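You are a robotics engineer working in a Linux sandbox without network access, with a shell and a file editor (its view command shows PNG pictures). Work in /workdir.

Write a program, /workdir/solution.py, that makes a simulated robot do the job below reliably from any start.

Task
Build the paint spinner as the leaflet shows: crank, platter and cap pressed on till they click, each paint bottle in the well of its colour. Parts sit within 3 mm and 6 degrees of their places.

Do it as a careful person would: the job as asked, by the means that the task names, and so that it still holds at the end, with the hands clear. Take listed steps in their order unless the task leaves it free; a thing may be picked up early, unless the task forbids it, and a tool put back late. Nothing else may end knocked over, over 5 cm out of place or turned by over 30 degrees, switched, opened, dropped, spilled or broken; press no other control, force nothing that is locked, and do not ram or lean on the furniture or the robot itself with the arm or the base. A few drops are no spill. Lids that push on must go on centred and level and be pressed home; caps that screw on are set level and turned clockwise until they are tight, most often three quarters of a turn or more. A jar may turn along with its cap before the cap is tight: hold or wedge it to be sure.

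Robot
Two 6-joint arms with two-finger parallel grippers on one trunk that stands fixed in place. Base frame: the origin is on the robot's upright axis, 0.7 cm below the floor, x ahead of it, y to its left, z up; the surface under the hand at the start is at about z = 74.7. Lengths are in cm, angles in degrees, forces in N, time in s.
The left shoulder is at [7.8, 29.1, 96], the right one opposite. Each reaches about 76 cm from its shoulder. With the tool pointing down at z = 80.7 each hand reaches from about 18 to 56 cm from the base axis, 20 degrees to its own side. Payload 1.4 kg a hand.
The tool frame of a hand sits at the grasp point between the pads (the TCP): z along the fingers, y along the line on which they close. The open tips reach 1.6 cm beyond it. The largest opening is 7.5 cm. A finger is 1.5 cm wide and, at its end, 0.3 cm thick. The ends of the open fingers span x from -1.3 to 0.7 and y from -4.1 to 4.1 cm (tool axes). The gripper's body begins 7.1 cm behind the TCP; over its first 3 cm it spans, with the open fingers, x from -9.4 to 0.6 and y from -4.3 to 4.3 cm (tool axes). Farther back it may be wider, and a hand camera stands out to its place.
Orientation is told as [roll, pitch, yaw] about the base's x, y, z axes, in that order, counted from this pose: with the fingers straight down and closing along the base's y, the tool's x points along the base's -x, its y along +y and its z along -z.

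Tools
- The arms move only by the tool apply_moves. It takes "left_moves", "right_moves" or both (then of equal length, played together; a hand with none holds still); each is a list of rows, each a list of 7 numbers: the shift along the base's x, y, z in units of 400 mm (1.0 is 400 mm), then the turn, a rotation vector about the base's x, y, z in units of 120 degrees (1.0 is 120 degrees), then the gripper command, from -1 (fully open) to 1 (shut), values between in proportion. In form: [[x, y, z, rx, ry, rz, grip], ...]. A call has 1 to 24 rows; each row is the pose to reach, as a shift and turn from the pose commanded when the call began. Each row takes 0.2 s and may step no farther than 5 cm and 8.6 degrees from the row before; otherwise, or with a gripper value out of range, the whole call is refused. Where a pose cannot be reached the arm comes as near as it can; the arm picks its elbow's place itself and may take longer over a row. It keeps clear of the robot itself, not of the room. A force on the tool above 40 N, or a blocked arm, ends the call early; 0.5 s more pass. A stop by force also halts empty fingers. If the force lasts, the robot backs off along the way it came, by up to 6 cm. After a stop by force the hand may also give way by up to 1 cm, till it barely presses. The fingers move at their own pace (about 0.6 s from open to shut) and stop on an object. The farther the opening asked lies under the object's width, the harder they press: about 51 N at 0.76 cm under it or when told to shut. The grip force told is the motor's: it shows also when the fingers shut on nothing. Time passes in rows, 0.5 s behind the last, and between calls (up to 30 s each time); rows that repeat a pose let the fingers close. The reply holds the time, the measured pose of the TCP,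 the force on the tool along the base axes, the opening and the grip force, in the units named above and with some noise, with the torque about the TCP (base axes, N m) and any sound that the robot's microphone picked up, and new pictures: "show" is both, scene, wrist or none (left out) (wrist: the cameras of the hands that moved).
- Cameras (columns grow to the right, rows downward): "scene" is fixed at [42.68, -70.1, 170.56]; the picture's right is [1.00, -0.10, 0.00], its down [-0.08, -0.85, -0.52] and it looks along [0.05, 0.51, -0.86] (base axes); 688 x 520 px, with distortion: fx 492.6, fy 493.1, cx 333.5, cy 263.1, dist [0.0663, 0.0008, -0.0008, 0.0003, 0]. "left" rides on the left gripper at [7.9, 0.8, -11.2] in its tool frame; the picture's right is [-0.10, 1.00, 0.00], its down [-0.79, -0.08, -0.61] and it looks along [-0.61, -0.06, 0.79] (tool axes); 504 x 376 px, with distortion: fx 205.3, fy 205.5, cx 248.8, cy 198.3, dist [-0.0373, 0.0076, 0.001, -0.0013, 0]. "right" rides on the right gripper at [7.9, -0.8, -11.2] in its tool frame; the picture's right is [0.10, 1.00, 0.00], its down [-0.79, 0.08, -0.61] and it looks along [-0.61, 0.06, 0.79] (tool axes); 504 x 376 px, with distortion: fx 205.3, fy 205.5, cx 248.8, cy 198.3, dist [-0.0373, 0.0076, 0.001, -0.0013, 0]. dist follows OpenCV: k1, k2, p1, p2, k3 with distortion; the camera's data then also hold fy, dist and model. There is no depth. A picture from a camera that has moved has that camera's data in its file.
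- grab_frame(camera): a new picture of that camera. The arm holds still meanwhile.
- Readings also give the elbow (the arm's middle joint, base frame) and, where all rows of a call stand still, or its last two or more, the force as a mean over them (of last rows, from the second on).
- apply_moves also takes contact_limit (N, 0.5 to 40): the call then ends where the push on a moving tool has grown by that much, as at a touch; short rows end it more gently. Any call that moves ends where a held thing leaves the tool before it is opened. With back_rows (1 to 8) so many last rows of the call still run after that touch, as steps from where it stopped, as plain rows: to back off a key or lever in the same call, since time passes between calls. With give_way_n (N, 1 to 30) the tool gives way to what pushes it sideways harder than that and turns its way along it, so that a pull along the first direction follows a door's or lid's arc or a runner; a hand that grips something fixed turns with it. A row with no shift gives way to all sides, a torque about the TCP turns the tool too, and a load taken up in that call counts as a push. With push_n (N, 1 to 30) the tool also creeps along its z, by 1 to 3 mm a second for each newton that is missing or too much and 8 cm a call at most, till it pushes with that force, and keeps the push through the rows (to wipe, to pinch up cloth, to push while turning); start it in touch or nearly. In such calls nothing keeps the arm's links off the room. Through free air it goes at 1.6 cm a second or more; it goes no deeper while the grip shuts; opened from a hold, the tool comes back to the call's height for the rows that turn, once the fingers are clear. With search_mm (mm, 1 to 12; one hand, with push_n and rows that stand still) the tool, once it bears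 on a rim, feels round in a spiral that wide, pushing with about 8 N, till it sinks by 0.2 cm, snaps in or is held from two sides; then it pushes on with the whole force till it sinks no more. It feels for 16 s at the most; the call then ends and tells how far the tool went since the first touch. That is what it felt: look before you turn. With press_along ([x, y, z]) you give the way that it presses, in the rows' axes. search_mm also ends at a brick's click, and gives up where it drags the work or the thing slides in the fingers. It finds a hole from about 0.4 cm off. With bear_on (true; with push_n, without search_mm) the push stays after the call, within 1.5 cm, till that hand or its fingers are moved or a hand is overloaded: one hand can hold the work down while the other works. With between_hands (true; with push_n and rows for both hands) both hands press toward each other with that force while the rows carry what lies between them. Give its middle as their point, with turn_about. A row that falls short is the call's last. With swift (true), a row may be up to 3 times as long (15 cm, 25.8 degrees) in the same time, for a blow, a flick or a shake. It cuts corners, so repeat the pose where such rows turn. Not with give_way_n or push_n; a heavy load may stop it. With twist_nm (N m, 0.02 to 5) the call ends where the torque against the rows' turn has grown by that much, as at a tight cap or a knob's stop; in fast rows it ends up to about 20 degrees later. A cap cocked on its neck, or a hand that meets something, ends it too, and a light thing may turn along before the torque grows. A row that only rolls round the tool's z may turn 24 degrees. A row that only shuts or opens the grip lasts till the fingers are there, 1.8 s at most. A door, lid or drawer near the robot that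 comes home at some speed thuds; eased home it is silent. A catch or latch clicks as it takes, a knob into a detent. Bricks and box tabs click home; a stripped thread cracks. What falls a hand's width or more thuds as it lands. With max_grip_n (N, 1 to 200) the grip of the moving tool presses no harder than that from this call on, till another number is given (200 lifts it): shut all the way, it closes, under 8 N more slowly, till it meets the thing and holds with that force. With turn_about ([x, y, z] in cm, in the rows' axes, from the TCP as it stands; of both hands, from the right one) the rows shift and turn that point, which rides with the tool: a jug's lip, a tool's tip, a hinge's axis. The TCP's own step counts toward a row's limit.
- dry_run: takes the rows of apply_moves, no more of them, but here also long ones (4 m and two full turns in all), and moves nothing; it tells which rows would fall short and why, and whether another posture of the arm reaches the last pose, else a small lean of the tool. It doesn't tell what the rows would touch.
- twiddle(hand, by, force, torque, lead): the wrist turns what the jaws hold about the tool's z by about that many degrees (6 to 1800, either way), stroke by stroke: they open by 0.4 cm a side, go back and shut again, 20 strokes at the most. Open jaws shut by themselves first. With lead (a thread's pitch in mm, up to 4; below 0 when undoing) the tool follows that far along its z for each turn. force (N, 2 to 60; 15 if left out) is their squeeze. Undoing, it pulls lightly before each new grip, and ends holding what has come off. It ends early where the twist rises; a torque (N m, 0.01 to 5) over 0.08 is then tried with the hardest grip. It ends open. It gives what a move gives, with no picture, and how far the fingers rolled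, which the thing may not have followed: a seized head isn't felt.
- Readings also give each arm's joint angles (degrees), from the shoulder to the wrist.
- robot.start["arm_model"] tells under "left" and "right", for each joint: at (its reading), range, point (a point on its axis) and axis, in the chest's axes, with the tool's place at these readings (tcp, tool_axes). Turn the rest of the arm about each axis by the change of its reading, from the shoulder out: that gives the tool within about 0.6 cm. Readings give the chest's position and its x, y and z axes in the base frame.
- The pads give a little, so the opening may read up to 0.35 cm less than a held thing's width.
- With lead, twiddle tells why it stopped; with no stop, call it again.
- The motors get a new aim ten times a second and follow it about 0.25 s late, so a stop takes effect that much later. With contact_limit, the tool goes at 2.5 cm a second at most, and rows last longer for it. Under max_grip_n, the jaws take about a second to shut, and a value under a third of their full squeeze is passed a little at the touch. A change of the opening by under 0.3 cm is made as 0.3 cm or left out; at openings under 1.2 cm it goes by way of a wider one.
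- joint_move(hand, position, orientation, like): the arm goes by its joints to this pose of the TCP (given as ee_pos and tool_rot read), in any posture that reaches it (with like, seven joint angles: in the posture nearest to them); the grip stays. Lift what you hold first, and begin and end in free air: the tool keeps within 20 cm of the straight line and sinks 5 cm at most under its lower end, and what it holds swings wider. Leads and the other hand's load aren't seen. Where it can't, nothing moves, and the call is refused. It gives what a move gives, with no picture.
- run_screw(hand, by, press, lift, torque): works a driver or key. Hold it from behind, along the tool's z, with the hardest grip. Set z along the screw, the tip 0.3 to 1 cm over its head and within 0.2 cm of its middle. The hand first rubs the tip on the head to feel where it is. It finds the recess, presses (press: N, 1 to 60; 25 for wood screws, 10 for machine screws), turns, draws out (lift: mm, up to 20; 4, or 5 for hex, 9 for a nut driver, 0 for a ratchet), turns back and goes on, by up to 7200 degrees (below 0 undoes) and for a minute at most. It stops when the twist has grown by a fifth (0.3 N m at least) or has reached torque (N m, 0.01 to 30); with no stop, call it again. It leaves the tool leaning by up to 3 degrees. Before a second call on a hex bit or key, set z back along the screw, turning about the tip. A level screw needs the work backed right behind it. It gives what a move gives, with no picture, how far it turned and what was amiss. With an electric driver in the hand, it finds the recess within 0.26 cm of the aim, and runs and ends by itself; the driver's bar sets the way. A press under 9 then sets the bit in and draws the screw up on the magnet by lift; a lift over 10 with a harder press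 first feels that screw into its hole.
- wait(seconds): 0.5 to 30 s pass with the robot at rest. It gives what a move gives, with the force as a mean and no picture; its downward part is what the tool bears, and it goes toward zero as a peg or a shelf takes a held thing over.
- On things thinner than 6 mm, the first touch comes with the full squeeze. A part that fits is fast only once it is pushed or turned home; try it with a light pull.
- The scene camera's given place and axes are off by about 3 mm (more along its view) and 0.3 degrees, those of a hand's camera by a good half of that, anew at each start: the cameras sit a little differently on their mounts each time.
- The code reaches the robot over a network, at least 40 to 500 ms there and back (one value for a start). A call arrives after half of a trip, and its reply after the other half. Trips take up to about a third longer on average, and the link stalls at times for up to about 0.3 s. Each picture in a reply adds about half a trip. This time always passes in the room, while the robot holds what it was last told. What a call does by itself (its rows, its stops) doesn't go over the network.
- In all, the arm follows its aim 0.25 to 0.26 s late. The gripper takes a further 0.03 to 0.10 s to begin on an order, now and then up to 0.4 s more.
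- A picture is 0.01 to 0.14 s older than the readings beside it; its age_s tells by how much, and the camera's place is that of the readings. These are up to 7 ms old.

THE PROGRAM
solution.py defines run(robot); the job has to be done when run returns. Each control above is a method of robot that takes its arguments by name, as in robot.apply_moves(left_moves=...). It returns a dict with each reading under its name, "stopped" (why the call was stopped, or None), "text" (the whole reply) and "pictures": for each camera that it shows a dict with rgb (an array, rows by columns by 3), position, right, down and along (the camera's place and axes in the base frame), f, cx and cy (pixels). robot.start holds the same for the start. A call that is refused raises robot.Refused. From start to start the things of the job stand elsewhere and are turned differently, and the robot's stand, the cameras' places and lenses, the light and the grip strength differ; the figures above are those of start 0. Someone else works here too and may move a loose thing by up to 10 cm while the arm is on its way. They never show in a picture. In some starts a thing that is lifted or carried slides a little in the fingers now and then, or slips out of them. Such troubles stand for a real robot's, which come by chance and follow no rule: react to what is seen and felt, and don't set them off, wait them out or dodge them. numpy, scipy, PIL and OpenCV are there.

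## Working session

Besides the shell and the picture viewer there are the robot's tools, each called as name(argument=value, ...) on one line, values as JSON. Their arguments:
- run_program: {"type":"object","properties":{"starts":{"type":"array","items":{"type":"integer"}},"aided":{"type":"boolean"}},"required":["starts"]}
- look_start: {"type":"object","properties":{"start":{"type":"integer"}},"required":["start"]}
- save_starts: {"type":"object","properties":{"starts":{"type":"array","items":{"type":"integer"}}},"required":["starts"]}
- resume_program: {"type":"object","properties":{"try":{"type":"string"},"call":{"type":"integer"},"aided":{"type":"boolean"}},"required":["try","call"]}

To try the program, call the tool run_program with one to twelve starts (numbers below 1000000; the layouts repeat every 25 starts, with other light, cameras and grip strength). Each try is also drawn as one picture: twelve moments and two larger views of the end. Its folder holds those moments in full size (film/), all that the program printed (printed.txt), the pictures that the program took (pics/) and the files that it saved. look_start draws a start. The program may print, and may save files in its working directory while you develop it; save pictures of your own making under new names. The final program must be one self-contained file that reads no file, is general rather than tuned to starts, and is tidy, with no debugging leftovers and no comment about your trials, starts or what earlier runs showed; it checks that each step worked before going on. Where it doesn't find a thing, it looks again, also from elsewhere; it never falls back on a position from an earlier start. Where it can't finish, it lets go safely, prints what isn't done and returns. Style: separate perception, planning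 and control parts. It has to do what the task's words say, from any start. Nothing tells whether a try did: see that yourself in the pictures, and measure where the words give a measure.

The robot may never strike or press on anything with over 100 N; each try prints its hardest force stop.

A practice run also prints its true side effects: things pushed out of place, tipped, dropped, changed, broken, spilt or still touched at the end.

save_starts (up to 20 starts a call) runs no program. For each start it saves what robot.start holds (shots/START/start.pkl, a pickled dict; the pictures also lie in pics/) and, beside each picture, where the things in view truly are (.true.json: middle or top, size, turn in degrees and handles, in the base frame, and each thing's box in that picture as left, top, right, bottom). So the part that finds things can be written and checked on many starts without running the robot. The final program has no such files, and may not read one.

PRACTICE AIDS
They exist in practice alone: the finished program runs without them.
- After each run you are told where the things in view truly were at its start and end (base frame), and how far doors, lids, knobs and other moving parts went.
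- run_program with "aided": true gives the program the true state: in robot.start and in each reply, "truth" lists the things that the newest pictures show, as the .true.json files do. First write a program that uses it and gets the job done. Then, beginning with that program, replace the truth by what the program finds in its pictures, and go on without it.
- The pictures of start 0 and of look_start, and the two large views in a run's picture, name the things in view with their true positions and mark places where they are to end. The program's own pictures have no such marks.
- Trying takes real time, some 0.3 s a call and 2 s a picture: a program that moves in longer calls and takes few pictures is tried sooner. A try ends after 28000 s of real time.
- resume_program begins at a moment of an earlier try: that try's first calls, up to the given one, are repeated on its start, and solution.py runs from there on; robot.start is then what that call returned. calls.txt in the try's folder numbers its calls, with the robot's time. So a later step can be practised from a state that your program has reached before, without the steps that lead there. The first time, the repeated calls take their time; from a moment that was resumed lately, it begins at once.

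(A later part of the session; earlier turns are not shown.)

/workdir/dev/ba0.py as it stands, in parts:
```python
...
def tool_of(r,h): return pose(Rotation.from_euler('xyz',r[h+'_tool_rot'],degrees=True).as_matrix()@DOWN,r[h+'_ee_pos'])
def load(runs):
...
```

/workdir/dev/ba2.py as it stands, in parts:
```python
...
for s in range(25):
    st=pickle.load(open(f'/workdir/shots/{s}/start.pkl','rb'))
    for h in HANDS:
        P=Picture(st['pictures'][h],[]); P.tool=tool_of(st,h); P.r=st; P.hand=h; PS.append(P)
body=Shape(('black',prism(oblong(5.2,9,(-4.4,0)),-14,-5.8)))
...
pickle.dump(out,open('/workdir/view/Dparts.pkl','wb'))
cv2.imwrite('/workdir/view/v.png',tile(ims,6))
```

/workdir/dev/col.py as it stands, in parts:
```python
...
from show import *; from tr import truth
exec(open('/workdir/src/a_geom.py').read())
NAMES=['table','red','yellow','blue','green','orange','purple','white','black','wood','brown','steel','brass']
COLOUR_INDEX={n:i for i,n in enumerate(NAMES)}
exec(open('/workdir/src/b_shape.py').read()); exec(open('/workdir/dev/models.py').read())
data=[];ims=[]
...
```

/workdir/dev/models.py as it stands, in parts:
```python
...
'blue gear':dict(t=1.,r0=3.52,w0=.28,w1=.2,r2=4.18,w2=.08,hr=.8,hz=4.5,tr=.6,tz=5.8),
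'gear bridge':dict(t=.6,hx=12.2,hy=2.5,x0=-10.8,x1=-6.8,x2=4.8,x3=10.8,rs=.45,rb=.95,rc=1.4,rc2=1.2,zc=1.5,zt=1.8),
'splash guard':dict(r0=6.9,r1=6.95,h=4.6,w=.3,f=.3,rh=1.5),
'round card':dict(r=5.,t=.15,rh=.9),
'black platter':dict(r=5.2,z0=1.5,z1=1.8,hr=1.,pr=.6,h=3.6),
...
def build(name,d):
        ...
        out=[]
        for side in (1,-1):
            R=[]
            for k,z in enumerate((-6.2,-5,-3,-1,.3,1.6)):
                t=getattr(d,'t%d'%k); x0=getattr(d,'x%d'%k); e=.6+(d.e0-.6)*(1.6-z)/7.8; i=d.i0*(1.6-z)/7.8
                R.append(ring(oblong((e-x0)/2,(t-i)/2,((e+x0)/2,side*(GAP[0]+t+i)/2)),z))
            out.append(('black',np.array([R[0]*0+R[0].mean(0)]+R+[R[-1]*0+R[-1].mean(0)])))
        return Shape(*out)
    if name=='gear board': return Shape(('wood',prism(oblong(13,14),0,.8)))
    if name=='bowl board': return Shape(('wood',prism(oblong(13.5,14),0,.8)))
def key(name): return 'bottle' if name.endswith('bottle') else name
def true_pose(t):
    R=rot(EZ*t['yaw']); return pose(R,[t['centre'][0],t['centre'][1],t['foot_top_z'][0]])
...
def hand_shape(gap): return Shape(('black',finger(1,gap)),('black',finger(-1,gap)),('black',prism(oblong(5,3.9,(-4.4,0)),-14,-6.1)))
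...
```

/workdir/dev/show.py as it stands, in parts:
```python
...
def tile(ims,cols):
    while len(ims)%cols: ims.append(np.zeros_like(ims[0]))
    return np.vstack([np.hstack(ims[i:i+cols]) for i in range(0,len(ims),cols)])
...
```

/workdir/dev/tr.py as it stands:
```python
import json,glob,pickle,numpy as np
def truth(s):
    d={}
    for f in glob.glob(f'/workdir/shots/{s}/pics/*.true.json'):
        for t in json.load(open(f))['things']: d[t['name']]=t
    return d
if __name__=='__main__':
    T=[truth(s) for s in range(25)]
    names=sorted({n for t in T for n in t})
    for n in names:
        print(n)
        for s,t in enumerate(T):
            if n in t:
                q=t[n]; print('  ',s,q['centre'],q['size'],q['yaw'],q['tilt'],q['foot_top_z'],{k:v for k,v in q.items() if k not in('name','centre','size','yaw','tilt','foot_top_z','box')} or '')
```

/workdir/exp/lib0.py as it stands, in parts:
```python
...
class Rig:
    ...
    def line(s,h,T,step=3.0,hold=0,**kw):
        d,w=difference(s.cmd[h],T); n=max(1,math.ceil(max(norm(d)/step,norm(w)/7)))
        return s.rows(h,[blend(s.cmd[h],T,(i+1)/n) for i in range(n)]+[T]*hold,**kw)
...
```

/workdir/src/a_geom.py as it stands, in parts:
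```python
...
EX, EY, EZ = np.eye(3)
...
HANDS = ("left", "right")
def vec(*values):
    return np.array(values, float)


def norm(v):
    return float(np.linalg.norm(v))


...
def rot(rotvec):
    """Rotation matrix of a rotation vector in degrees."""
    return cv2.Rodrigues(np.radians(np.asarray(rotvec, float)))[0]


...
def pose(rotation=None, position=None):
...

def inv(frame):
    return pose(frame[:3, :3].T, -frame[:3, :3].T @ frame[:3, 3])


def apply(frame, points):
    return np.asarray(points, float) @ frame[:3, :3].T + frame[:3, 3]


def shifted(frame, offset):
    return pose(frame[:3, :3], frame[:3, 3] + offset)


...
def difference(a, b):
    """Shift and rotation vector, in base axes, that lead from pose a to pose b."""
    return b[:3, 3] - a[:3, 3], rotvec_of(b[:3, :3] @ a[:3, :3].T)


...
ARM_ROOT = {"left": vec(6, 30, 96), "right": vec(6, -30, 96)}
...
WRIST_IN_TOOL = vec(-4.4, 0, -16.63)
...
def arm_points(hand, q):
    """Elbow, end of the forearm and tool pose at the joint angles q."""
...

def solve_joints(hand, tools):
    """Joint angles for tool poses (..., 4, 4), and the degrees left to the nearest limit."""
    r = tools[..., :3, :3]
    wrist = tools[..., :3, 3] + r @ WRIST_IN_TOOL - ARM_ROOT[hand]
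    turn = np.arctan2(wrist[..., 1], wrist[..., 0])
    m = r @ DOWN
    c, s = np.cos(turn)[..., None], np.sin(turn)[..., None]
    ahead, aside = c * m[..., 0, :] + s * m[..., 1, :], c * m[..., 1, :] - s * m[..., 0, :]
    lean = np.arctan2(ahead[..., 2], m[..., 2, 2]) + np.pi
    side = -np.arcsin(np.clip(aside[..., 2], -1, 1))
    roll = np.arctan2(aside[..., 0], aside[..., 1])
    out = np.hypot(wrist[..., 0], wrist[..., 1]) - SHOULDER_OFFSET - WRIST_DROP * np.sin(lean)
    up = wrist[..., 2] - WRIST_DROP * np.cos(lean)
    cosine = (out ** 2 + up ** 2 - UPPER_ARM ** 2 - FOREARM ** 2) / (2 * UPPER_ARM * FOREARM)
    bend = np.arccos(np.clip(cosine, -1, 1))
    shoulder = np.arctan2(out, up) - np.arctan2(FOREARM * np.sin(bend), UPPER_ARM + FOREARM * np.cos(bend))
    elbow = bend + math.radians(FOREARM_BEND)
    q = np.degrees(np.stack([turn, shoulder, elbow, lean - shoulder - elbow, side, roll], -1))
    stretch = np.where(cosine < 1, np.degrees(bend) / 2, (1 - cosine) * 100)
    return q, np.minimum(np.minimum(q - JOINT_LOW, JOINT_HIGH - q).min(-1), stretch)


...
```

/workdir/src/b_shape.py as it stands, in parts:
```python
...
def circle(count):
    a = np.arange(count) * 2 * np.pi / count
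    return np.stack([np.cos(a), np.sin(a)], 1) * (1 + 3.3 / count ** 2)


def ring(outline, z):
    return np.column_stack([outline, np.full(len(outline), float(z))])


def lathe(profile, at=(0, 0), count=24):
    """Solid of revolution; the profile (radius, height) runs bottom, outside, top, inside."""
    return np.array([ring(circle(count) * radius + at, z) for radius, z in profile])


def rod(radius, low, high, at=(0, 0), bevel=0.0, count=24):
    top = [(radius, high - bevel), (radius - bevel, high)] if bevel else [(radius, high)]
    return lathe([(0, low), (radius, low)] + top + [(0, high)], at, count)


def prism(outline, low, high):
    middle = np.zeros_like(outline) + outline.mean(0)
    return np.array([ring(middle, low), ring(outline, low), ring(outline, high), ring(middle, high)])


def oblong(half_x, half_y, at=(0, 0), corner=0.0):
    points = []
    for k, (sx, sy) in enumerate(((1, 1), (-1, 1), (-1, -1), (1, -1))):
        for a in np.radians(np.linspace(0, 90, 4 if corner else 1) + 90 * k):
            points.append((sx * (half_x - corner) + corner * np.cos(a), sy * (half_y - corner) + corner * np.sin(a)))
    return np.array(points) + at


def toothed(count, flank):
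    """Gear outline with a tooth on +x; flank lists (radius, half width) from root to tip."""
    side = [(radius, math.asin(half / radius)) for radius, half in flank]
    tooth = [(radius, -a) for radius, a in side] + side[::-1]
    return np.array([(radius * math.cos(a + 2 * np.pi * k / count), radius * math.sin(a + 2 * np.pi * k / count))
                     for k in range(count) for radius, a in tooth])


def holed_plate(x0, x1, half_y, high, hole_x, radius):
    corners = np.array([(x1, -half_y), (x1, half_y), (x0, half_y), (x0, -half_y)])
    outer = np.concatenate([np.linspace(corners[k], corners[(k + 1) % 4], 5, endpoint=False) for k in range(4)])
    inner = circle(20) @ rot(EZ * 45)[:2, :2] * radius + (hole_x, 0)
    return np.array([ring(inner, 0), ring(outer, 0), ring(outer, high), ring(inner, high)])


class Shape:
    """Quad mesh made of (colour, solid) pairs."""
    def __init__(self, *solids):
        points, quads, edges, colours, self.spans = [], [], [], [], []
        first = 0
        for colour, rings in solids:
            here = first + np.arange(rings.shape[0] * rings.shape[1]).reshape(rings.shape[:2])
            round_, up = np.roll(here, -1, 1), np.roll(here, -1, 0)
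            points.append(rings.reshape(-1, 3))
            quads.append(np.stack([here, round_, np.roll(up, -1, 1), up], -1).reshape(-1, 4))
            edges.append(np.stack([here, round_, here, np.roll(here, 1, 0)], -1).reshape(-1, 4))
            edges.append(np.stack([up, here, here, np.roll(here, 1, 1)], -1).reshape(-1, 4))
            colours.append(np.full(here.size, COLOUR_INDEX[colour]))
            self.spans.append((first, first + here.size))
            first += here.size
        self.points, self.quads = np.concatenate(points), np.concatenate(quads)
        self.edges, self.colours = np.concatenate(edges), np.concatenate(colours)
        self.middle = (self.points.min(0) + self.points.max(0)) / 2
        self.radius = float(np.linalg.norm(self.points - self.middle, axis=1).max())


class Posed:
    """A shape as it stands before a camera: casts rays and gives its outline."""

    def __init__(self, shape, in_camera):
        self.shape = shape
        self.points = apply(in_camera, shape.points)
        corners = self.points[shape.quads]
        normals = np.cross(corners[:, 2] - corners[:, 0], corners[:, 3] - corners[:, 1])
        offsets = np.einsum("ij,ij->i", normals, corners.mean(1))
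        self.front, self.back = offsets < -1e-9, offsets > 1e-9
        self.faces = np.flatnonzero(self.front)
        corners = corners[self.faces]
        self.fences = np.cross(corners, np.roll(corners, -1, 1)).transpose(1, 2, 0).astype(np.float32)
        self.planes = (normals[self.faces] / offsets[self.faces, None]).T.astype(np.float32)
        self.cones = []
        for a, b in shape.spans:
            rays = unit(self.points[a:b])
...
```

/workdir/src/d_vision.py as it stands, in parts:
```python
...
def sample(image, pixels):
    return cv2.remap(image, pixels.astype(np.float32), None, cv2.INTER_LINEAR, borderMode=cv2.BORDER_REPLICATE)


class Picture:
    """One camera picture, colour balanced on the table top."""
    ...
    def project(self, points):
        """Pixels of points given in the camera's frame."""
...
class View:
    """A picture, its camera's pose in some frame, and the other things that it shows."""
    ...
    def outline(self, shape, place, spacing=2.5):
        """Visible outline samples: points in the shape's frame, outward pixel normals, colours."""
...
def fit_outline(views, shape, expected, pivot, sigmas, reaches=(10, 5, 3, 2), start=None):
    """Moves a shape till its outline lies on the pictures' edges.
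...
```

```bash
cd /workdir && cat > /tmp/t.py <<'E'
exec(open('/workdir/dev/ba0.py').read())
L=pickle.load(open('/workdir/runs/009_start0/log.pkl','rb')); h='left'
L=[r for r in L if r['hand']==h]
Q=lambda T: solve_joints(h,T)[0]
q0=Q(L[0]['cmd']); print(q0)
for r in L:
    if r['tag'][0]!='j': print(r['tag'],r['time'],Q(tool_of(r,h))-Q(r['cmd']),difference(r['cmd'],tool_of(r,h))[0],r[h+'_ft_force'])
for j in range(5):
    R=[r for r in L if r['tag']=='j%d'%j]
    print('cmd',np.array([Q(r['cmd'])[j]-q0[j] for r in R])); print('got',np.array([Q(tool_of(r,h))[j]-q0[j] for r in R]))
E
python3 /tmp/t.py
```

```text
[-26.66  50.62  59.43  41.95  -0.62  -1.16]
to 5.3 [ 0.02 -0.21  0.33  0.08  0.27  0.32] [-0.1   0.13  0.  ] [-5.8, 2.3, -0.6]
wait 7.1 [ 0.02 -0.21  0.33  0.08  0.27  0.32] [-0.1   0.13  0.  ] [-5.1, 1.6, -0.6]
wait 8.8 [ 0.02 -0.21  0.33  0.08  0.27  0.32] [-0.1   0.13  0.  ] [-4.5, 2.2, -0.6]
wait 10.5 [ 0.02 -0.21  0.33  0.08  0.27  0.32] [-0.1   0.13  0.  ] [-5.4, 1.8, -0.6]
wait 12.2 [ 0.02 -0.21  0.33  0.08  0.27  0.32] [-0.1   0.13  0.  ] [-5.8, 2.5, -0.5]
wait 13.9 [ 0.02 -0.21  0.33  0.08  0.27  0.32] [-0.1   0.13  0.  ] [-4.8, 2.5, -1.0]
still 14.8 [ 0.02 -0.21  0.33  0.08  0.27  0.32] [-0.1   0.13  0.  ] [-5.2, 2.7, -0.4]
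still 15.7 [ 0.02 -0.21  0.33  0.08  0.27  0.32] [-0.1   0.13  0.  ] [-5.8, 2.2, -0.4]
still 16.6 [ 0.02 -0.21  0.33  0.08  0.27  0.32] [-0.1   0.13  0.  ] [-5.5, 2.3, -0.3]
still 17.5 [ 0.02 -0.21  0.33  0.08  0.27  0.32] [-0.1   0.13  0.  ] [-4.7, 1.8, -1.0]
still 18.4 [ 0.02 -0.21  0.33  0.08  0.27  0.32] [-0.1   0.13  0.  ] [-5.7, 2.8, -0.2]
plain 106.2 [-0.18  0.11  0.1   0.38  0.24  0.22] [-0.25 -0.01 -0.21] [5.5, -3.6, -0.5]
dither 111.8 [-0.08 -0.13  0.44 -0.12  0.19 -0.04] [-0.13  0.04 -0.12] [4.1, -1.1, -0.3]
plain 112.8 [ 0.03 -0.68  0.9  -0.71 -0.08 -0.31] [0.02 0.03 0.22] [-5.9, 3.1, 0.0]
dither 118.5 [-0.06  0.3  -0.39  0.39  0.27  0.12] [-0.03  0.03 -0.11] [6.7, -3.3, 0.6]
plain 119.5 [-0.07  0.33 -0.23  0.39  0.32  0.21] [-0.1   0.06 -0.23] [5.2, -2.8, 0.8]
dither 125.1 [-0.03  0.3  -0.91  0.61  0.1   0.18] [ 0.08 -0.06  0.16] [1.3, -1.2, -0.4]
plain 126.1 [-0.02  0.37 -0.6   0.82  0.06  0.08] [-0.11  0.04 -0.11] [7.2, -2.7, 0.2]
dither 131.7 [-0.07  0.01 -0.32  0.21  0.17  0.13] [ 0.04 -0.06  0.14] [-3.9, 2.1, -0.8]
plain 132.7 [-0.16 -0.21  0.11 -0.11  0.3   0.39] [-0.02 -0.1   0.14] [-5.2, 3.0, -0.5]
dither 138.3 [-0.09  0.04  0.03  0.02  0.18  0.15] [-0.05 -0.03 -0.06] [-1.8, 1.2, -1.0]
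plain 139.3 [-0.05 -0.26  0.37 -0.41  0.02 -0.15] [ 0.02 -0.05  0.08] [-6.1, 2.8, -1.2]
dither 144.9 [-0.06 -0.07  0.13 -0.07  0.27 -0.06] [-0.01  0.03 -0.01] [-2.1, 2.0, -0.1]
plain 145.9 [-0.12  0.33  0.02 -0.25  0.3  -0.  ] [ 0.02 -0.04 -0.28] [2.6, -1.5, -0.1]
dither 151.5 [-0.01 -0.12  0.55 -0.04  0.05  0.08] [-0.2  0.1 -0.2] [0.6, -0.7, -1.0]
plain 152.5 [-0.18  0.07  0.52 -0.49  0.32  0.4 ] [-0.09 -0.08 -0.29] [0.3, -0.2, -1.3]
dither 158.1 [-0.06  0.06 -0.38  0.12  0.11  0.03] [ 0.09 -0.07  0.15] [-4.5, 2.1, -0.2]
cmd [ 0.08  0.16  0.24  0.32  0.4   0.48  0.4   0.32  0.24  0.16  0.08 -0.   -0.08 -0.16 -0.24 -0.32 -0.4  -0.48 -0.  ]
got [ 0.02  0.14  0.19  0.23  0.23  0.36  0.36  0.28  0.18  0.13  0.07 -0.01 -0.13 -0.26 -0.26 -0.27 -0.35 -0.36 -0.02]
cmd [ 0.1  0.2  0.3  0.4  0.5  0.6  0.5  0.4  0.3  0.2  0.1  0.  -0.1 -0.2 -0.3 -0.4 -0.5 -0.6  0. ]
got [0.2  0.2  0.19 0.21 0.2  0.2  0.2  0.2  0.24 0.27 0.15 0.11 0.14 0.11 0.16 0.12 0.05 0.17 0.11]
cmd [ 0.1  0.2  0.3  0.4  0.5  0.6  0.5  0.4  0.3  0.2  0.1  0.  -0.1 -0.2 -0.3 -0.4 -0.5 -0.6  0. ]
got [-0.15  0.24  0.62  0.52  0.5   0.46  0.46  0.48  0.48 -0.31 -0.25 -0.29 -0.36 -0.41 -0.4  -0.7  -1.21 -1.27  0.2 ]
cmd [ 0.3  0.6  0.9  1.2  1.5  1.8  1.5  1.2  0.9  0.6  0.3  0.  -0.3 -0.6 -0.9 -1.2 -1.5 -1.8  0. ]
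got [ 0.06  0.68  0.56  1.18  0.95  1.52  1.59  1.05  1.    1.09  0.3   0.53 -0.08 -0.42 -0.54 -0.88 -0.85 -1.51 -0.15]
cmd [ 0.3  0.6  0.9  1.2  1.5  1.8  1.5  1.2  0.9  0.6  0.3  0.  -0.3 -0.6 -0.9 -1.2 -1.5 -1.8  0. ]
got [ 0.36  0.68  0.69  0.67  1.2   1.78  1.8   1.27  1.29  0.88  0.95  0.36  0.13  0.1  -0.15 -0.72 -1.07 -1.05 -0.  ]
```

```bash
cd /workdir && cat > dev/kin2.py <<'E'
exec(open('/workdir/dev/ba0.py').read())
rec=pickle.load(open('/workdir/view/kin.pkl','rb'))
def jac(h,q):
    T=arm_points(h,q)[2]; return np.array([np.concatenate(difference(T,arm_points(h,q+np.eye(6)[k]*.01)[2]))*100 for k in range(6)]).T
def pot(h,q,c):
    e,f,T=arm_points(h,q); return 1.2*e[2]+.9*f[2]+.4*apply(T,WRIST_IN_TOOL)[2]+.7*apply(T,c)[2]
def tau(h,q,c): return -np.array([pot(h,q+np.eye(6)[k]*.01,c)-pot(h,q,c) for k in range(6)])*100*57.3*.0981
for model in ('joint','sag','sagback','fric','all'):
 RES=[]
 for run in ['005_start8','005_start19','005_start14']:
  for h in HANDS:
    R_=[r for r in rec if (r['run'],r['hand'])==(run,h)]; Bf=R_[-1]['B']; R_=[r for r in R_ if np.allclose(r['B'],Bf)]
    Y=np.array([np.concatenate(difference(r['tool'],r['cam']@inv(pose((inv(r['tool'])@r['told'])[:3,:3],[7.9,.8 if h=='left' else -.8,-11.15])))) for r in R_])
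    A_=[]
    for r in R_:
        T=r['tool']; q=solve_joints(h,T)[0]; J=jac(h,q); t=tau(h,q,[-3.4,0,-8]); cols=[J,np.eye(6)[:,:3],np.kron(np.eye(2),T[:3,:3])[:,:3]]; pr=[.05]*6+[1]*3+[30]*3
        if model in('sag','sagback','all'): cols.append((J*t)[:,1:5]); pr+=[1]*4
        if model in('sagback','all'): cols.append((J*np.tanh(t/.03))[:,3:6]); pr+=[1]*3
        if model in('fric','all'): cols.append(J*(solve_joints(h,r['cmd'])[0]-q)); pr+=[2]*6
        A_.append(np.hstack(cols))
    A_=np.array(A_); W=1/vec(.1,.1,.1,.25,.25,.25); Aw=(A_*W[:,None]).reshape(-1,A_.shape[2])
    x=np.linalg.solve(Aw.T@Aw+np.diag(pr),Aw.T@(Y*W).ravel())
    for k in range(len(Y)):
        m=np.arange(len(Y))!=k; Ak=(A_[m]*W[:,None]).reshape(-1,A_.shape[2]); RES.append(Y[k]-A_[k]@np.linalg.solve(Ak.T@Ak+np.diag(pr),Ak.T@(Y[m]*W).ravel()))
    if model in('joint','sagback'): print('  ',len(Y),x)
 print(model,'loo',np.std(RES,0),np.median(np.abs(RES),0)*1.48)
E
python3 dev/kin2.py
```

```text
   20 [ 0.19 -0.29  0.52 -2.28  0.28  1.22 -0.9  -0.06  0.73 -0.01 -0.11 -0.26]
   20 [ 0.02  0.72  0.32 -2.71 -0.26  0.52 -0.89 -0.12  1.1  -0.04 -0.02 -0.03]
   20 [ 0.27  0.05 -0.25  1.65  0.79 -2.97  0.22 -0.38  0.2  -0.19 -0.   -0.28]
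   10 [  0.24   0.6    3.18 -10.16   0.75  -0.78  -2.61  -0.54   1.96  -0.22  -0.06  -0.61]
   15 [ 0.8   0.51 -0.34  0.14 -0.12  2.88 -0.38 -0.21  0.61 -0.11  0.12 -0.17]
   20 [-0.22  0.48  0.58 -0.66  1.21  3.93  0.25 -0.21  0.77  0.1  -0.09 -0.31]
joint loo [0.11 0.1  0.12 0.18 0.16 0.22] [0.08 0.1  0.11 0.15 0.18 0.22]
sag loo [0.1  0.09 0.12 0.17 0.16 0.22] [0.06 0.1  0.1  0.14 0.15 0.2 ]
   20 [ 0.16 -1.82  0.43 -1.78  0.3   1.25 -0.73 -0.08  0.17 -0.01 -0.12 -0.38  0.09 -0.    0.28 -0.56  0.1  -0.03  0.09]
   20 [ 0.02 -0.56 -0.56 -2.25 -0.27  0.52 -0.79 -0.02  0.7  -0.06 -0.02 -0.1   0.06  0.19 -0.   -0.76 -0.11  0.17  0.03]
   20 [ 0.27 -0.83 -0.66  1.87  0.78 -2.96  0.27 -0.41 -0.03 -0.19 -0.01 -0.26  0.05  0.07  0.39  0.16  0.02  0.01 -0.08]
   10 [ 0.28 -3.11  2.98 -8.55  0.72 -0.83 -2.29 -0.24  0.99 -0.19 -0.11 -0.54  0.21  0.05  0.9   0.46 -0.44 -0.04 -0.  ]
   15 [ 0.81 -0.6  -0.32  0.43 -0.11  2.86 -0.25 -0.3   0.31 -0.1   0.13 -0.21  0.06  0.03  0.05  0.26  0.03 -0.07 -0.18]
   20 [-0.15 -2.2   1.32  0.02  1.19  3.87  0.54 -0.01  0.06  0.13 -0.12 -0.34  0.14 -0.08  0.35 -0.25  0.    0.11 -0.16]
sagback loo [0.1  0.09 0.12 0.17 0.16 0.22] [0.07 0.1  0.1  0.15 0.15 0.2 ]
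fric loo [0.11 0.1  0.13 0.2  0.16 0.21] [0.07 0.1  0.12 0.17 0.16 0.2 ]
all loo [0.1  0.09 0.13 0.17 0.17 0.22] [0.07 0.1  0.1  0.14 0.16 0.2 ]
```

```bash
cd /workdir && cat > /tmp/t.py <<'E'
exec(open('/workdir/dev/ba0.py').read())
from tr import truth
acc={'gear board':[],'bowl board':[]}
for s in range(25):
    T=truth(s); st=pickle.load(open(f'/workdir/shots/{s}/start.pkl','rb')); P=Picture(st['pictures']['scene'],[])
    o=[]
    for b,n in (('gear board','gear bridge'),('bowl board','round card')):
        if b not in T: continue
        B=true_pose(T[b])
        if n in T: o+=[apply(inv(B),T[n]['centre'])[:2],T[n]['yaw']-T[b]['yaw'],T[b]['yaw']]
        x,y=np.meshgrid(np.arange(-15,15,.04),np.arange(15,-15,-.04)); X=np.stack([x,y,x*0+1.5],-1)
        acc[b].append(sample(P.rgb,P.project(apply(inv(P.told)@B,X))))
    if s<12: print(s,*o)
ims=[]
for b in acc:
    im=np.median([a/np.median(a[40:-40,40:-40],(0,1)) for a in acc[b]],0); im=np.clip(im*[130,100,70],0,255).astype(np.uint8)[:,:,::-1].copy()
    for k in range(-14,15,2):
        p=int((k+15)/.04); cv2.line(im,(p,0),(p,12),(0,0,255)); cv2.putText(im,str(k),(p-8,24),0,.4,(0,0,255)); cv2.putText(im,str(-k),(0,p+4),0,.4,(0,0,255))
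        for j in range(-14,15,2): cv2.circle(im,(p,int((j+15)/.04)),1,(255,255,0))
    ims.append(im)
cv2.imwrite('/workdir/view/v.png',np.hstack(ims))
E
python3 /tmp/t.py
```

```text
0 [-0.05 -0.5 ] 0.0 -84.0 [ 6.82 -5.95] 0.0 -84.0
1 [-0.02 -0.5 ] 0.0 -88.0 [ 6.87 -5.98] 0.0 -80.0
2 [ 0.03 -0.5 ] 0.0 -93.0 [ 6.8 -6. ] 0.0 -90.0
3 [-0.05 -0.5 ] 0.0 -84.0 [ 6.73 -6.  ] 0.0 -82.0
4 [ 0.  -0.5] 0.0 -90.0 [ 6.9  -5.94] 0.0 -88.0
5 [ 0.01 -0.5 ] 0.0 -91.0 [ 6.86 -5.92] 0.0 -96.0
6 [ 0.01 -0.5 ] 0.0 -91.0 [ 6.81 -5.98] 0.0 -91.0
7 [-0.05 -0.51] 0.0 -96.0 [ 6.87 -5.92] 0.0 -105.0
8 [ 0.02 -0.5 ] 0.0 -92.0 [ 6.8  -5.96] 0.0 -87.0
9 [-0.05 -0.5 ] 0.0 -84.0 [ 6.81 -5.97] 0.0 -92.0
10 [-0.01 -0.5 ] 0.0 -89.0 [ 6.81 -5.89] 0.0 -86.0
11 [ 0.03 -0.5 ] 0.0 -94.0
```

View /workdir/view/v.png

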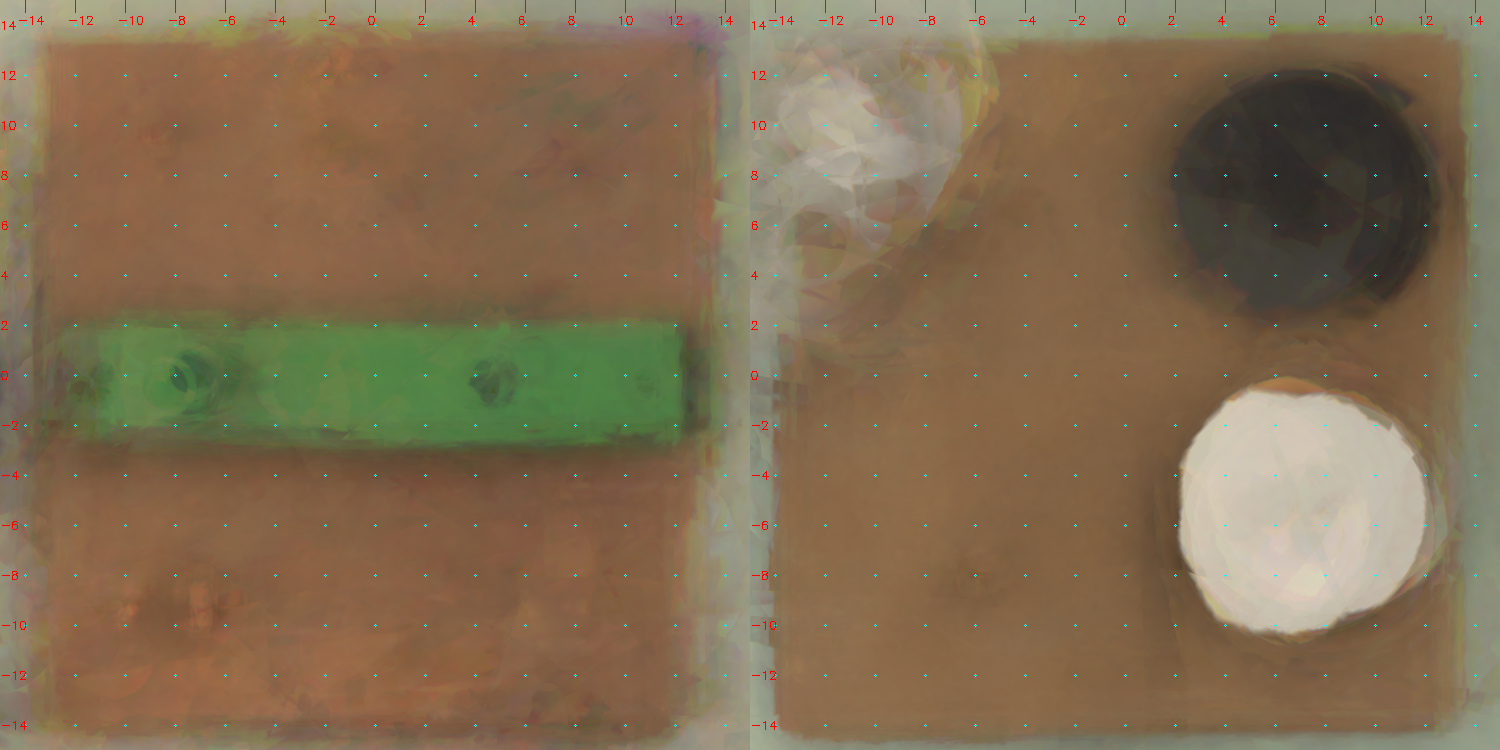

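```bash
cd /workdir && cat > /tmp/t.py <<'E'
exec(open('/workdir/dev/ba0.py').read())
from tr import truth
acc={'gear board':[],'bowl board':[]}
for s in range(25):
  T=truth(s); st=pickle.load(open(f'/workdir/shots/{s}/start.pkl','rb'))
  for b,h in (('gear board','right'),('bowl board','left')):
    if b not in T: continue
    P=Picture(st['pictures'][h],[]); tool=tool_of(st,h); P.blinds=[Posed(hand_shape(7.5),inv(P.told)@tool)]
    v=View(P,P.told); f=fit_outline([v],build(b,{}),true_pose(T[b]),tool,vec(1,1,1,4,4,4),(25,15,8,5,3,2))
    if f.support<.6 or f.count<120: continue
    x,y=np.meshgrid(np.arange(-15,15,.06),np.arange(15,-15,-.06)); X=np.stack([x,y,x*0+.8],-1)
    acc[b].append((f.support*f.count,sample(P.rgb,P.project(apply(inv(P.told)@f.place,X))),apply(inv(f.place),P.told[:3,3])))
ims=[]
for b in acc:
  for _,im,eye in sorted(acc[b],key=lambda a:-a[0])[:3]:
    print(eye); im=(255*(im/255)**.7).astype(np.uint8)[:,:,::-1].copy()
    for k in range(-14,15,2):
        p=int((k+15)/.06); cv2.putText(im,str(k),(p-8,12),0,.4,(0,0,255)); cv2.putText(im,str(-k),(0,p+4),0,.4,(0,0,255))
        for j in range(-14,15,2): cv2.circle(im,(p,int((j+15)/.06)),0,(255,255,0))
    ims.append(im)
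cv2.imwrite('/workdir/view/v.png',tile(ims,3))
E
python3 /tmp/t.py
```

```text
[ -9.31 -19.23  34.13]
[ -7.18 -20.88  38.24]
[ -9.86 -22.34  39.83]
[ 17.26 -24.23  33.7 ]
[ 15.74 -26.6   32.98]
[  5.92 -27.61  38.49]
```

View /workdir/view/v.png

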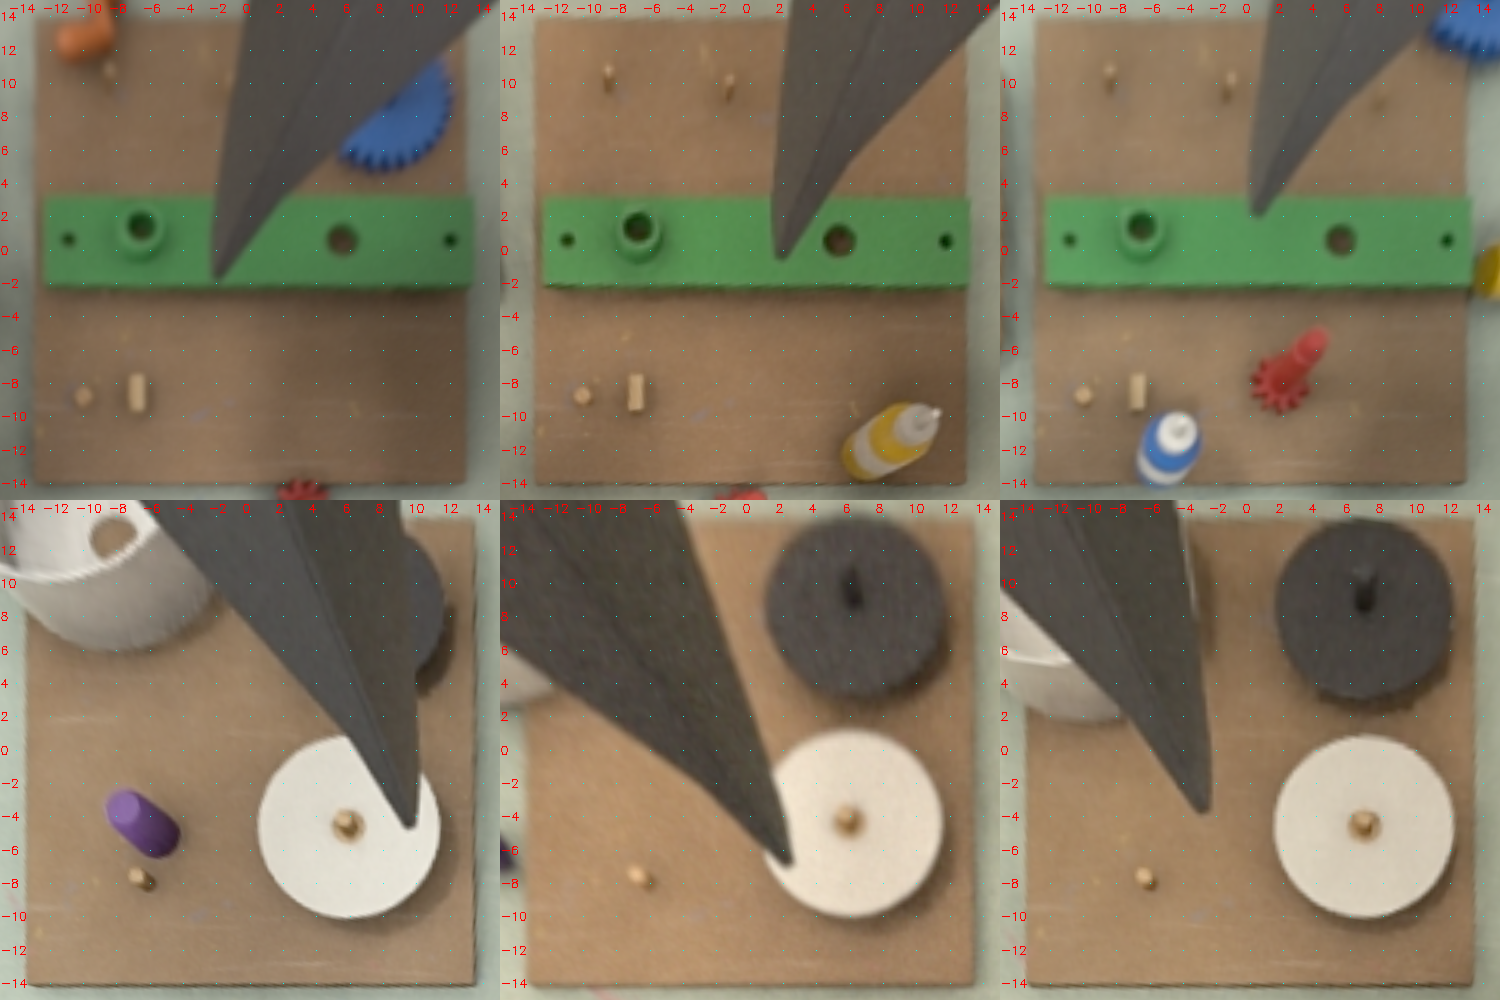

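```bash
cd /workdir && python3 - <<'E'
import re
p='src/a_geom.py'; s=open(p).read()
s=s.replace('''def solve_joints(hand, tools):
    """Joint angles for tool poses (..., 4, 4), and the degrees left to the nearest limit."""''','''def solve_joints(hand, tools, offsets=np.zeros(6)):
    """Joint readings for tool poses (..., 4, 4), and the degrees left to the nearest limit."""''')
s=s.replace('''side, roll], -1))
    stretch = np.where(cosine < 1, np.degrees(bend) / 2, (1 - cosine) * 100)''','''side, roll], -1)) - offsets
    stretch = np.where(cosine < 1, np.degrees(bend) / 2, (1 - cosine) * 100) - max(offsets[2], 0) / 2''')
s=s.replace('''def inv(frame):''','''def spun(angle):
    return pose(rot(EZ * angle))


def inv(frame):''')
s+='''

class ArmModel:
    """Where a hand and its camera truly are at given readings.

    The errors are six joint offsets, a shift of the shoulder and a shift of the tool.
    """

    def __init__(self, hand, mount):
        self.hand, self.mount, self.errors = hand, mount, np.zeros(12)

    def tool_at(self, q, errors=None):
        errors = self.errors if errors is None else errors
        return shifted(arm_points(self.hand, q + errors[:6])[2] @ pose(None, errors[9:]), errors[6:9])

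    def joints_for(self, tools):
        ideal = pose(None, -self.errors[6:9]) @ tools @ pose(None, -self.errors[9:])
        return solve_joints(self.hand, ideal, self.errors[:6])

    def outward(self, point):
        """The level vector from the shoulder to a point."""
        return (point - ARM_ROOT[self.hand]) * (1, 1, 0)
'''
open(p,'w').write(s)

p='src/b_shape.py'; s=open(p).read()
s=s.replace('''        self.radius = float(np.linalg.norm(self.points - self.middle, axis=1).max())
''','''        self.radius = float(np.linalg.norm(self.points - self.middle, axis=1).max())
        self.hulls = []
        for a, b in self.spans:
            low, high = self.points[a:b].min(0), self.points[a:b].max(0)
            radii = np.linalg.norm((self.points[a:b] - (low + high) / 2)[:, :2], axis=1)
            self.hulls.append(((low + high) / 2, (high - low) / 2, radii.min(), radii.max()))

    def distance(self, points):
        """Rough distance of points (..., 3) from the shape: each solid counts as a box and a tube."""
        least = np.full(points.shape[:-1], np.inf)
        for middle, half, inner, outer in self.hulls:
            x, y, z = np.moveaxis(abs(points - middle), -1, 0)
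            radius = np.sqrt(x * x + y * y)
            aside = np.maximum(np.maximum(x - half[0], y - half[1]), np.maximum(radius - outer, inner - radius))
            above = z - half[2]
            least = np.minimum(least, np.where((aside > 0) & (above > 0), np.sqrt(aside ** 2 + above ** 2),
                                               np.maximum(aside, above)))
        return least
''')
s=s.replace('''def oblong(''','''def tube(inner, outer, low, high, at=(0, 0), count=24):
    return lathe([(inner, low), (outer, low), (outer, high), (inner, high)], at, count)


def loft(rings):
    return np.array([rings[0] * 0 + rings[0].mean(0), *rings, rings[-1] * 0 + rings[-1].mean(0)])


def prism(outline, low, high):
    return loft([ring(outline, low), ring(outline, high)])


def oblong(''')
s=s.replace('''def prism(outline, low, high):
    middle = np.zeros_like(outline) + outline.mean(0)
    return np.array([ring(middle, low), ring(outline, low), ring(outline, high), ring(middle, high)])


''','')
open(p,'w').write(s)
E
cat > src/c_model.py <<'E'


# =====================================================================
# The kit and the hand (a thing's frame is at its bottom centre, z up)
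# =====================================================================

BASE, BRIDGE, CRANK, GUARD = "spinner base", "gear bridge", "orange crank", "splash guard"
PLATTER, CARD, CAP = "black platter", "round card", "purple cap"
GEARS = ("red gear", "yellow gear", "blue gear")
BOTTLES = ("blue paint bottle", "yellow paint bottle", "red paint bottle")
BOARDS = ("gear board", "bowl board")
PARTS = (*GEARS, BRIDGE, CRANK, GUARD, PLATTER, CARD, CAP, *BOTTLES)

DECK, BOARD_TOP = 2.0, 0.8
AXLE_Y, WELL_Y = 2.52, -6.2
AXLE_X = {"red": -6.0, "yellow": -1.445, "blue": 5.5}
AXLE_TOP = {"red": 6.1, "yellow": 4.5, "blue": 6.1}
WELL_X = {"red": 1.0, "yellow": 6.0, "blue": 11.0}
POST_X, POST_TOP = (-10.0, 11.62), 4.98
TEETH = {"red gear": 10, "yellow gear": 20, "blue gear": 26}
COLLAR_X, KNOB_X = -6.83, 2.92


def base_shape():
    solids = [("wood", loft([ring(oblong(13.985 - cut, 8.968 - cut, corner=1.41 - cut), z)
                             for cut, z in ((0.1, 0.23), (0, 0.33), (0, DECK - 0.095), (0.095, DECK))]))]
    for colour, x in AXLE_X.items():
        solids += [("steel", rod(0.295, DECK, AXLE_TOP[colour], (x, AXLE_Y), 0.08, 12)),
                   ("brass", rod(0.647, DECK, DECK + 0.1, (x, AXLE_Y), count=12)),
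                   (colour, tube(1.632, 1.932, DECK, DECK + 1.62, (WELL_X[colour], WELL_Y), 32))]
    for x in POST_X:
        solids += [("wood", prism(oblong(0.76, 1.95, (x, AXLE_Y)), DECK, POST_TOP)),
                   ("steel", rod(0.3, POST_TOP, POST_TOP + 0.7, (x, AXLE_Y), 0.1, 12))]
    return Shape(*solids)


def board_shape(half_x, pegs, blocks=()):
    return Shape(("wood", prism(oblong(half_x, 14), 0, BOARD_TOP)),
                 *[("wood", rod(radius, BOARD_TOP, top, (x, y), count=10)) for x, y, radius, top in pegs],
                 *[("wood", prism(oblong(a, b, (x, y)), BOARD_TOP, top)) for x, y, a, b, top in blocks])


def gear_shape(colour, flank, *shaft):
    return Shape((colour, prism(toothed(TEETH[colour + " gear"], flank), 0, 0.91)),
                 *[(colour, solid) for solid in shaft])


def bridge_shape():
    cuts, holes = (-12.2, -9, 0, 8, 12.2), ((-10.81, 0.443), (COLLAR_X, 0.972), (4.68, 0.972), (10.81, 0.443))
    collar = lathe([(0.972, 0.57), (1.4, 0.57), (1.4, 1.57), (1.2, 1.8), (0.972, 1.8)], (COLLAR_X, 0))
    return Shape(*[("green", holed_plate(cuts[k], cuts[k + 1], 2.48, 0.57, *hole)) for k, hole in enumerate(holes)],
                 ("green", collar))


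def crank_shape():
    return Shape(("orange", rod(1.094, 0, 1.97)),
                 ("orange", prism(oblong(KNOB_X / 2 + 0.79, 0.79, (KNOB_X / 2, 0), 0.78), 1.48, 1.93)),
                 ("orange", lathe([(0, 1.93), (0.708, 1.93), (0.838, 3.97), (0.493, 4.6), (0, 4.6)], (KNOB_X, 0))))


def guard_shape():
    return Shape(("white", tube(1.44, 6.4, 0, 0.3, count=48)),
                 ("white", lathe([(6.2, 0), (6.4, 0), (6.62, 0.33), (6.95, 4.6), (6.68, 4.6)], count=48)))


def platter_shape():
    return Shape(("black", rod(1.0, 0, 1.5)), ("black", rod(5.2, 1.5, 1.8, count=48)),
                 ("black", rod(0.6, 1.8, 3.6, bevel=0.1)))


def bottle_shape(colour):
    return Shape((colour, lathe([(0, 0), (1.4, 0), (1.51, 0.15), (1.51, 1.92), (0, 1.92)])),
                 ("white", rod(1.51, 1.92, 4.15)),
                 (colour, lathe([(0, 4.15), (1.51, 4.15), (1.51, 5.08), (0.83, 5.86), (0, 5.86)])),
                 ("white", rod(0.91, 5.86, 6.8)),
                 ("white", lathe([(0, 6.8), (0.43, 6.8), (0.19, 8.4), (0, 8.4)], count=12)))


class Kind:
    """A thing's shape, its telling colour, the turn that maps it on itself, and the ways it can rest."""

    def __init__(self, shape, colour, period, *tipped):
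        self.shape, self.colour, self.period = shape, colour, period
        self.round = period < 90
        self.anchor = shape.points[shape.colours == COLOUR_INDEX[colour]].mean(0)
        self.stances = [pose(rot(turn), -EZ * (shape.points @ rot(turn)[2]).min()) for turn in (EZ * 0, *tipped)]


KINDS = {
    BASE: Kind(base_shape(), "yellow", 360),
    "red gear": Kind(gear_shape("red", [(1.124, 0.243), (1.5, 0.202), (1.772, 0.078)],
                                rod(0.78, 0.91, 5.33), rod(0.58, 5.33, 6.6, bevel=0.1)), "red", 36, EY * 102),
    "yellow gear": Kind(gear_shape("yellow", [(2.619, 0.258), (3.0, 0.204), (3.27, 0.077)],
                                   rod(0.865, 0.91, 2.67)), "yellow", 18, EY * 144, EY * 180),
    "blue gear": Kind(gear_shape("blue", [(3.534, 0.259), (3.9, 0.2), (4.18, 0.086)],
                                 rod(0.878, 0.91, 4.33), rod(0.576, 4.33, 5.81, bevel=0.1)), "blue", 360 / 26, EY * 126),
    BRIDGE: Kind(bridge_shape(), "green", 360),
    CRANK: Kind(crank_shape(), "orange", 360, EX * 90, EX * -90),
    GUARD: Kind(guard_shape(), "white", 0),
    PLATTER: Kind(platter_shape(), "black", 0),
    CARD: Kind(Shape(("white", tube(0.955, 5.0, 0, 0.145, count=48))), "white", 0),
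    CAP: Kind(Shape(("purple", lathe([(0, 0), (1.365, 0), (1.202, 2.3), (0.893, 2.7), (0, 2.7)]))),
              "purple", 0, EY * 94, EY * 180),
    **{name: Kind(bottle_shape(name.split()[0]), name.split()[0], 0, EY * 90) for name in BOTTLES},
    "gear board": Kind(board_shape(13, [(-8.5, 9.5, 0.3, 2.2), (-1.3, 9, 0.3, 2.2), (7.3, 8.5, 0.3, 2.2), (-10, -9, 0.5, 1.8)],
                                   [(-6.9, -9, 0.5, 1, 2.2), (-9, -0.5, 1, 2, 2.0), (9, -0.5, 1, 2, 2.0)]), "wood", 360),
    "bowl board": Kind(board_shape(13.5, [(-6, -8, 0.5, 1.8), (6.8, 6.5, 0.5, 1.8), (6.8, -6, 1.5, 3.0), (6.8, -6, 0.45, 4.0)]),
                       "wood", 360),
}

# A finger's cross sections from root to tip: z, x of the slanted edge, thickness, relief of the inner face.
FINGER = np.array([(-7, -9.4, 2.6, 0.3), (-5.5, -9.4, 2.45, 0.27), (-4, -6.5, 1.93, 0.21), (-2, -4.2, 1.12, 0.14),
                   (-1, -2.94, 0.712, 0.1), (0.3, -1.9, 0.506, 0.05), (1.6, -0.5, 0.274, 0.0)])
FINGER_EDGE, FINGER_TIP, FULL_OPENING = 0.6, 1.6, 7.5


def fingers_shape(gap):
    def section(side, z, slant, thickness, relief):
        edge = FINGER_EDGE + relief / 6
        return ring(oblong((edge - slant) / 2, (thickness - relief) / 2,
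                           ((edge + slant) / 2, side * (gap + thickness + relief) / 2)), z)

    return Shape(*[("black", loft([section(side, *row) for row in FINGER])) for side in (1, -1)])


PALM = Shape(("black", prism(oblong(5, 3.9, (-4.4, 0)), -14, -6.1)))


def hand_points(gap):
    """Points on the fingers, the gripper's body, the wrist and the camera, in the tool frame."""
    points = []
    for z in (1.6, 0.8, 0, -1, -2, -3.2, -4.4, -5.5):
        slant, thickness = (np.interp(z, FINGER[:, 0], FINGER[:, k]) for k in (1, 2))
        across = np.linspace(slant, FINGER_EDGE, math.ceil((FINGER_EDGE - slant) / 1.6) + 1)
        points += [(x, side * (gap / 2 + thickness), z) for x in across for side in (1, -1)]
        points += [(x, side * gap / 2, z) for x in (slant, FINGER_EDGE) for side in (1, -1)]
    points += [(x, y, z) for x in np.linspace(-9.4, 0.6, 5) for y in np.linspace(-4.3, 4.3, 5) for z in (-6.2, -8, -10)
               if z > -7 or abs(y) > 4 or abs(x + 4.4) > 4]
    points += [(x - 4.4, y, z) for x, y in circle(8) * 3.2 for z in (-13, -17, -21, -26)]
    points += [(x, y, z) for x in (7.0, 10.2) for y in (-2.1, 0, 2.1) for z in (-10.5, -13.6)]
    points += [(x, 0, -12) for x in (2.5, 4.5)]
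    return np.array(points, float)
E
```

```text
(no output)
```

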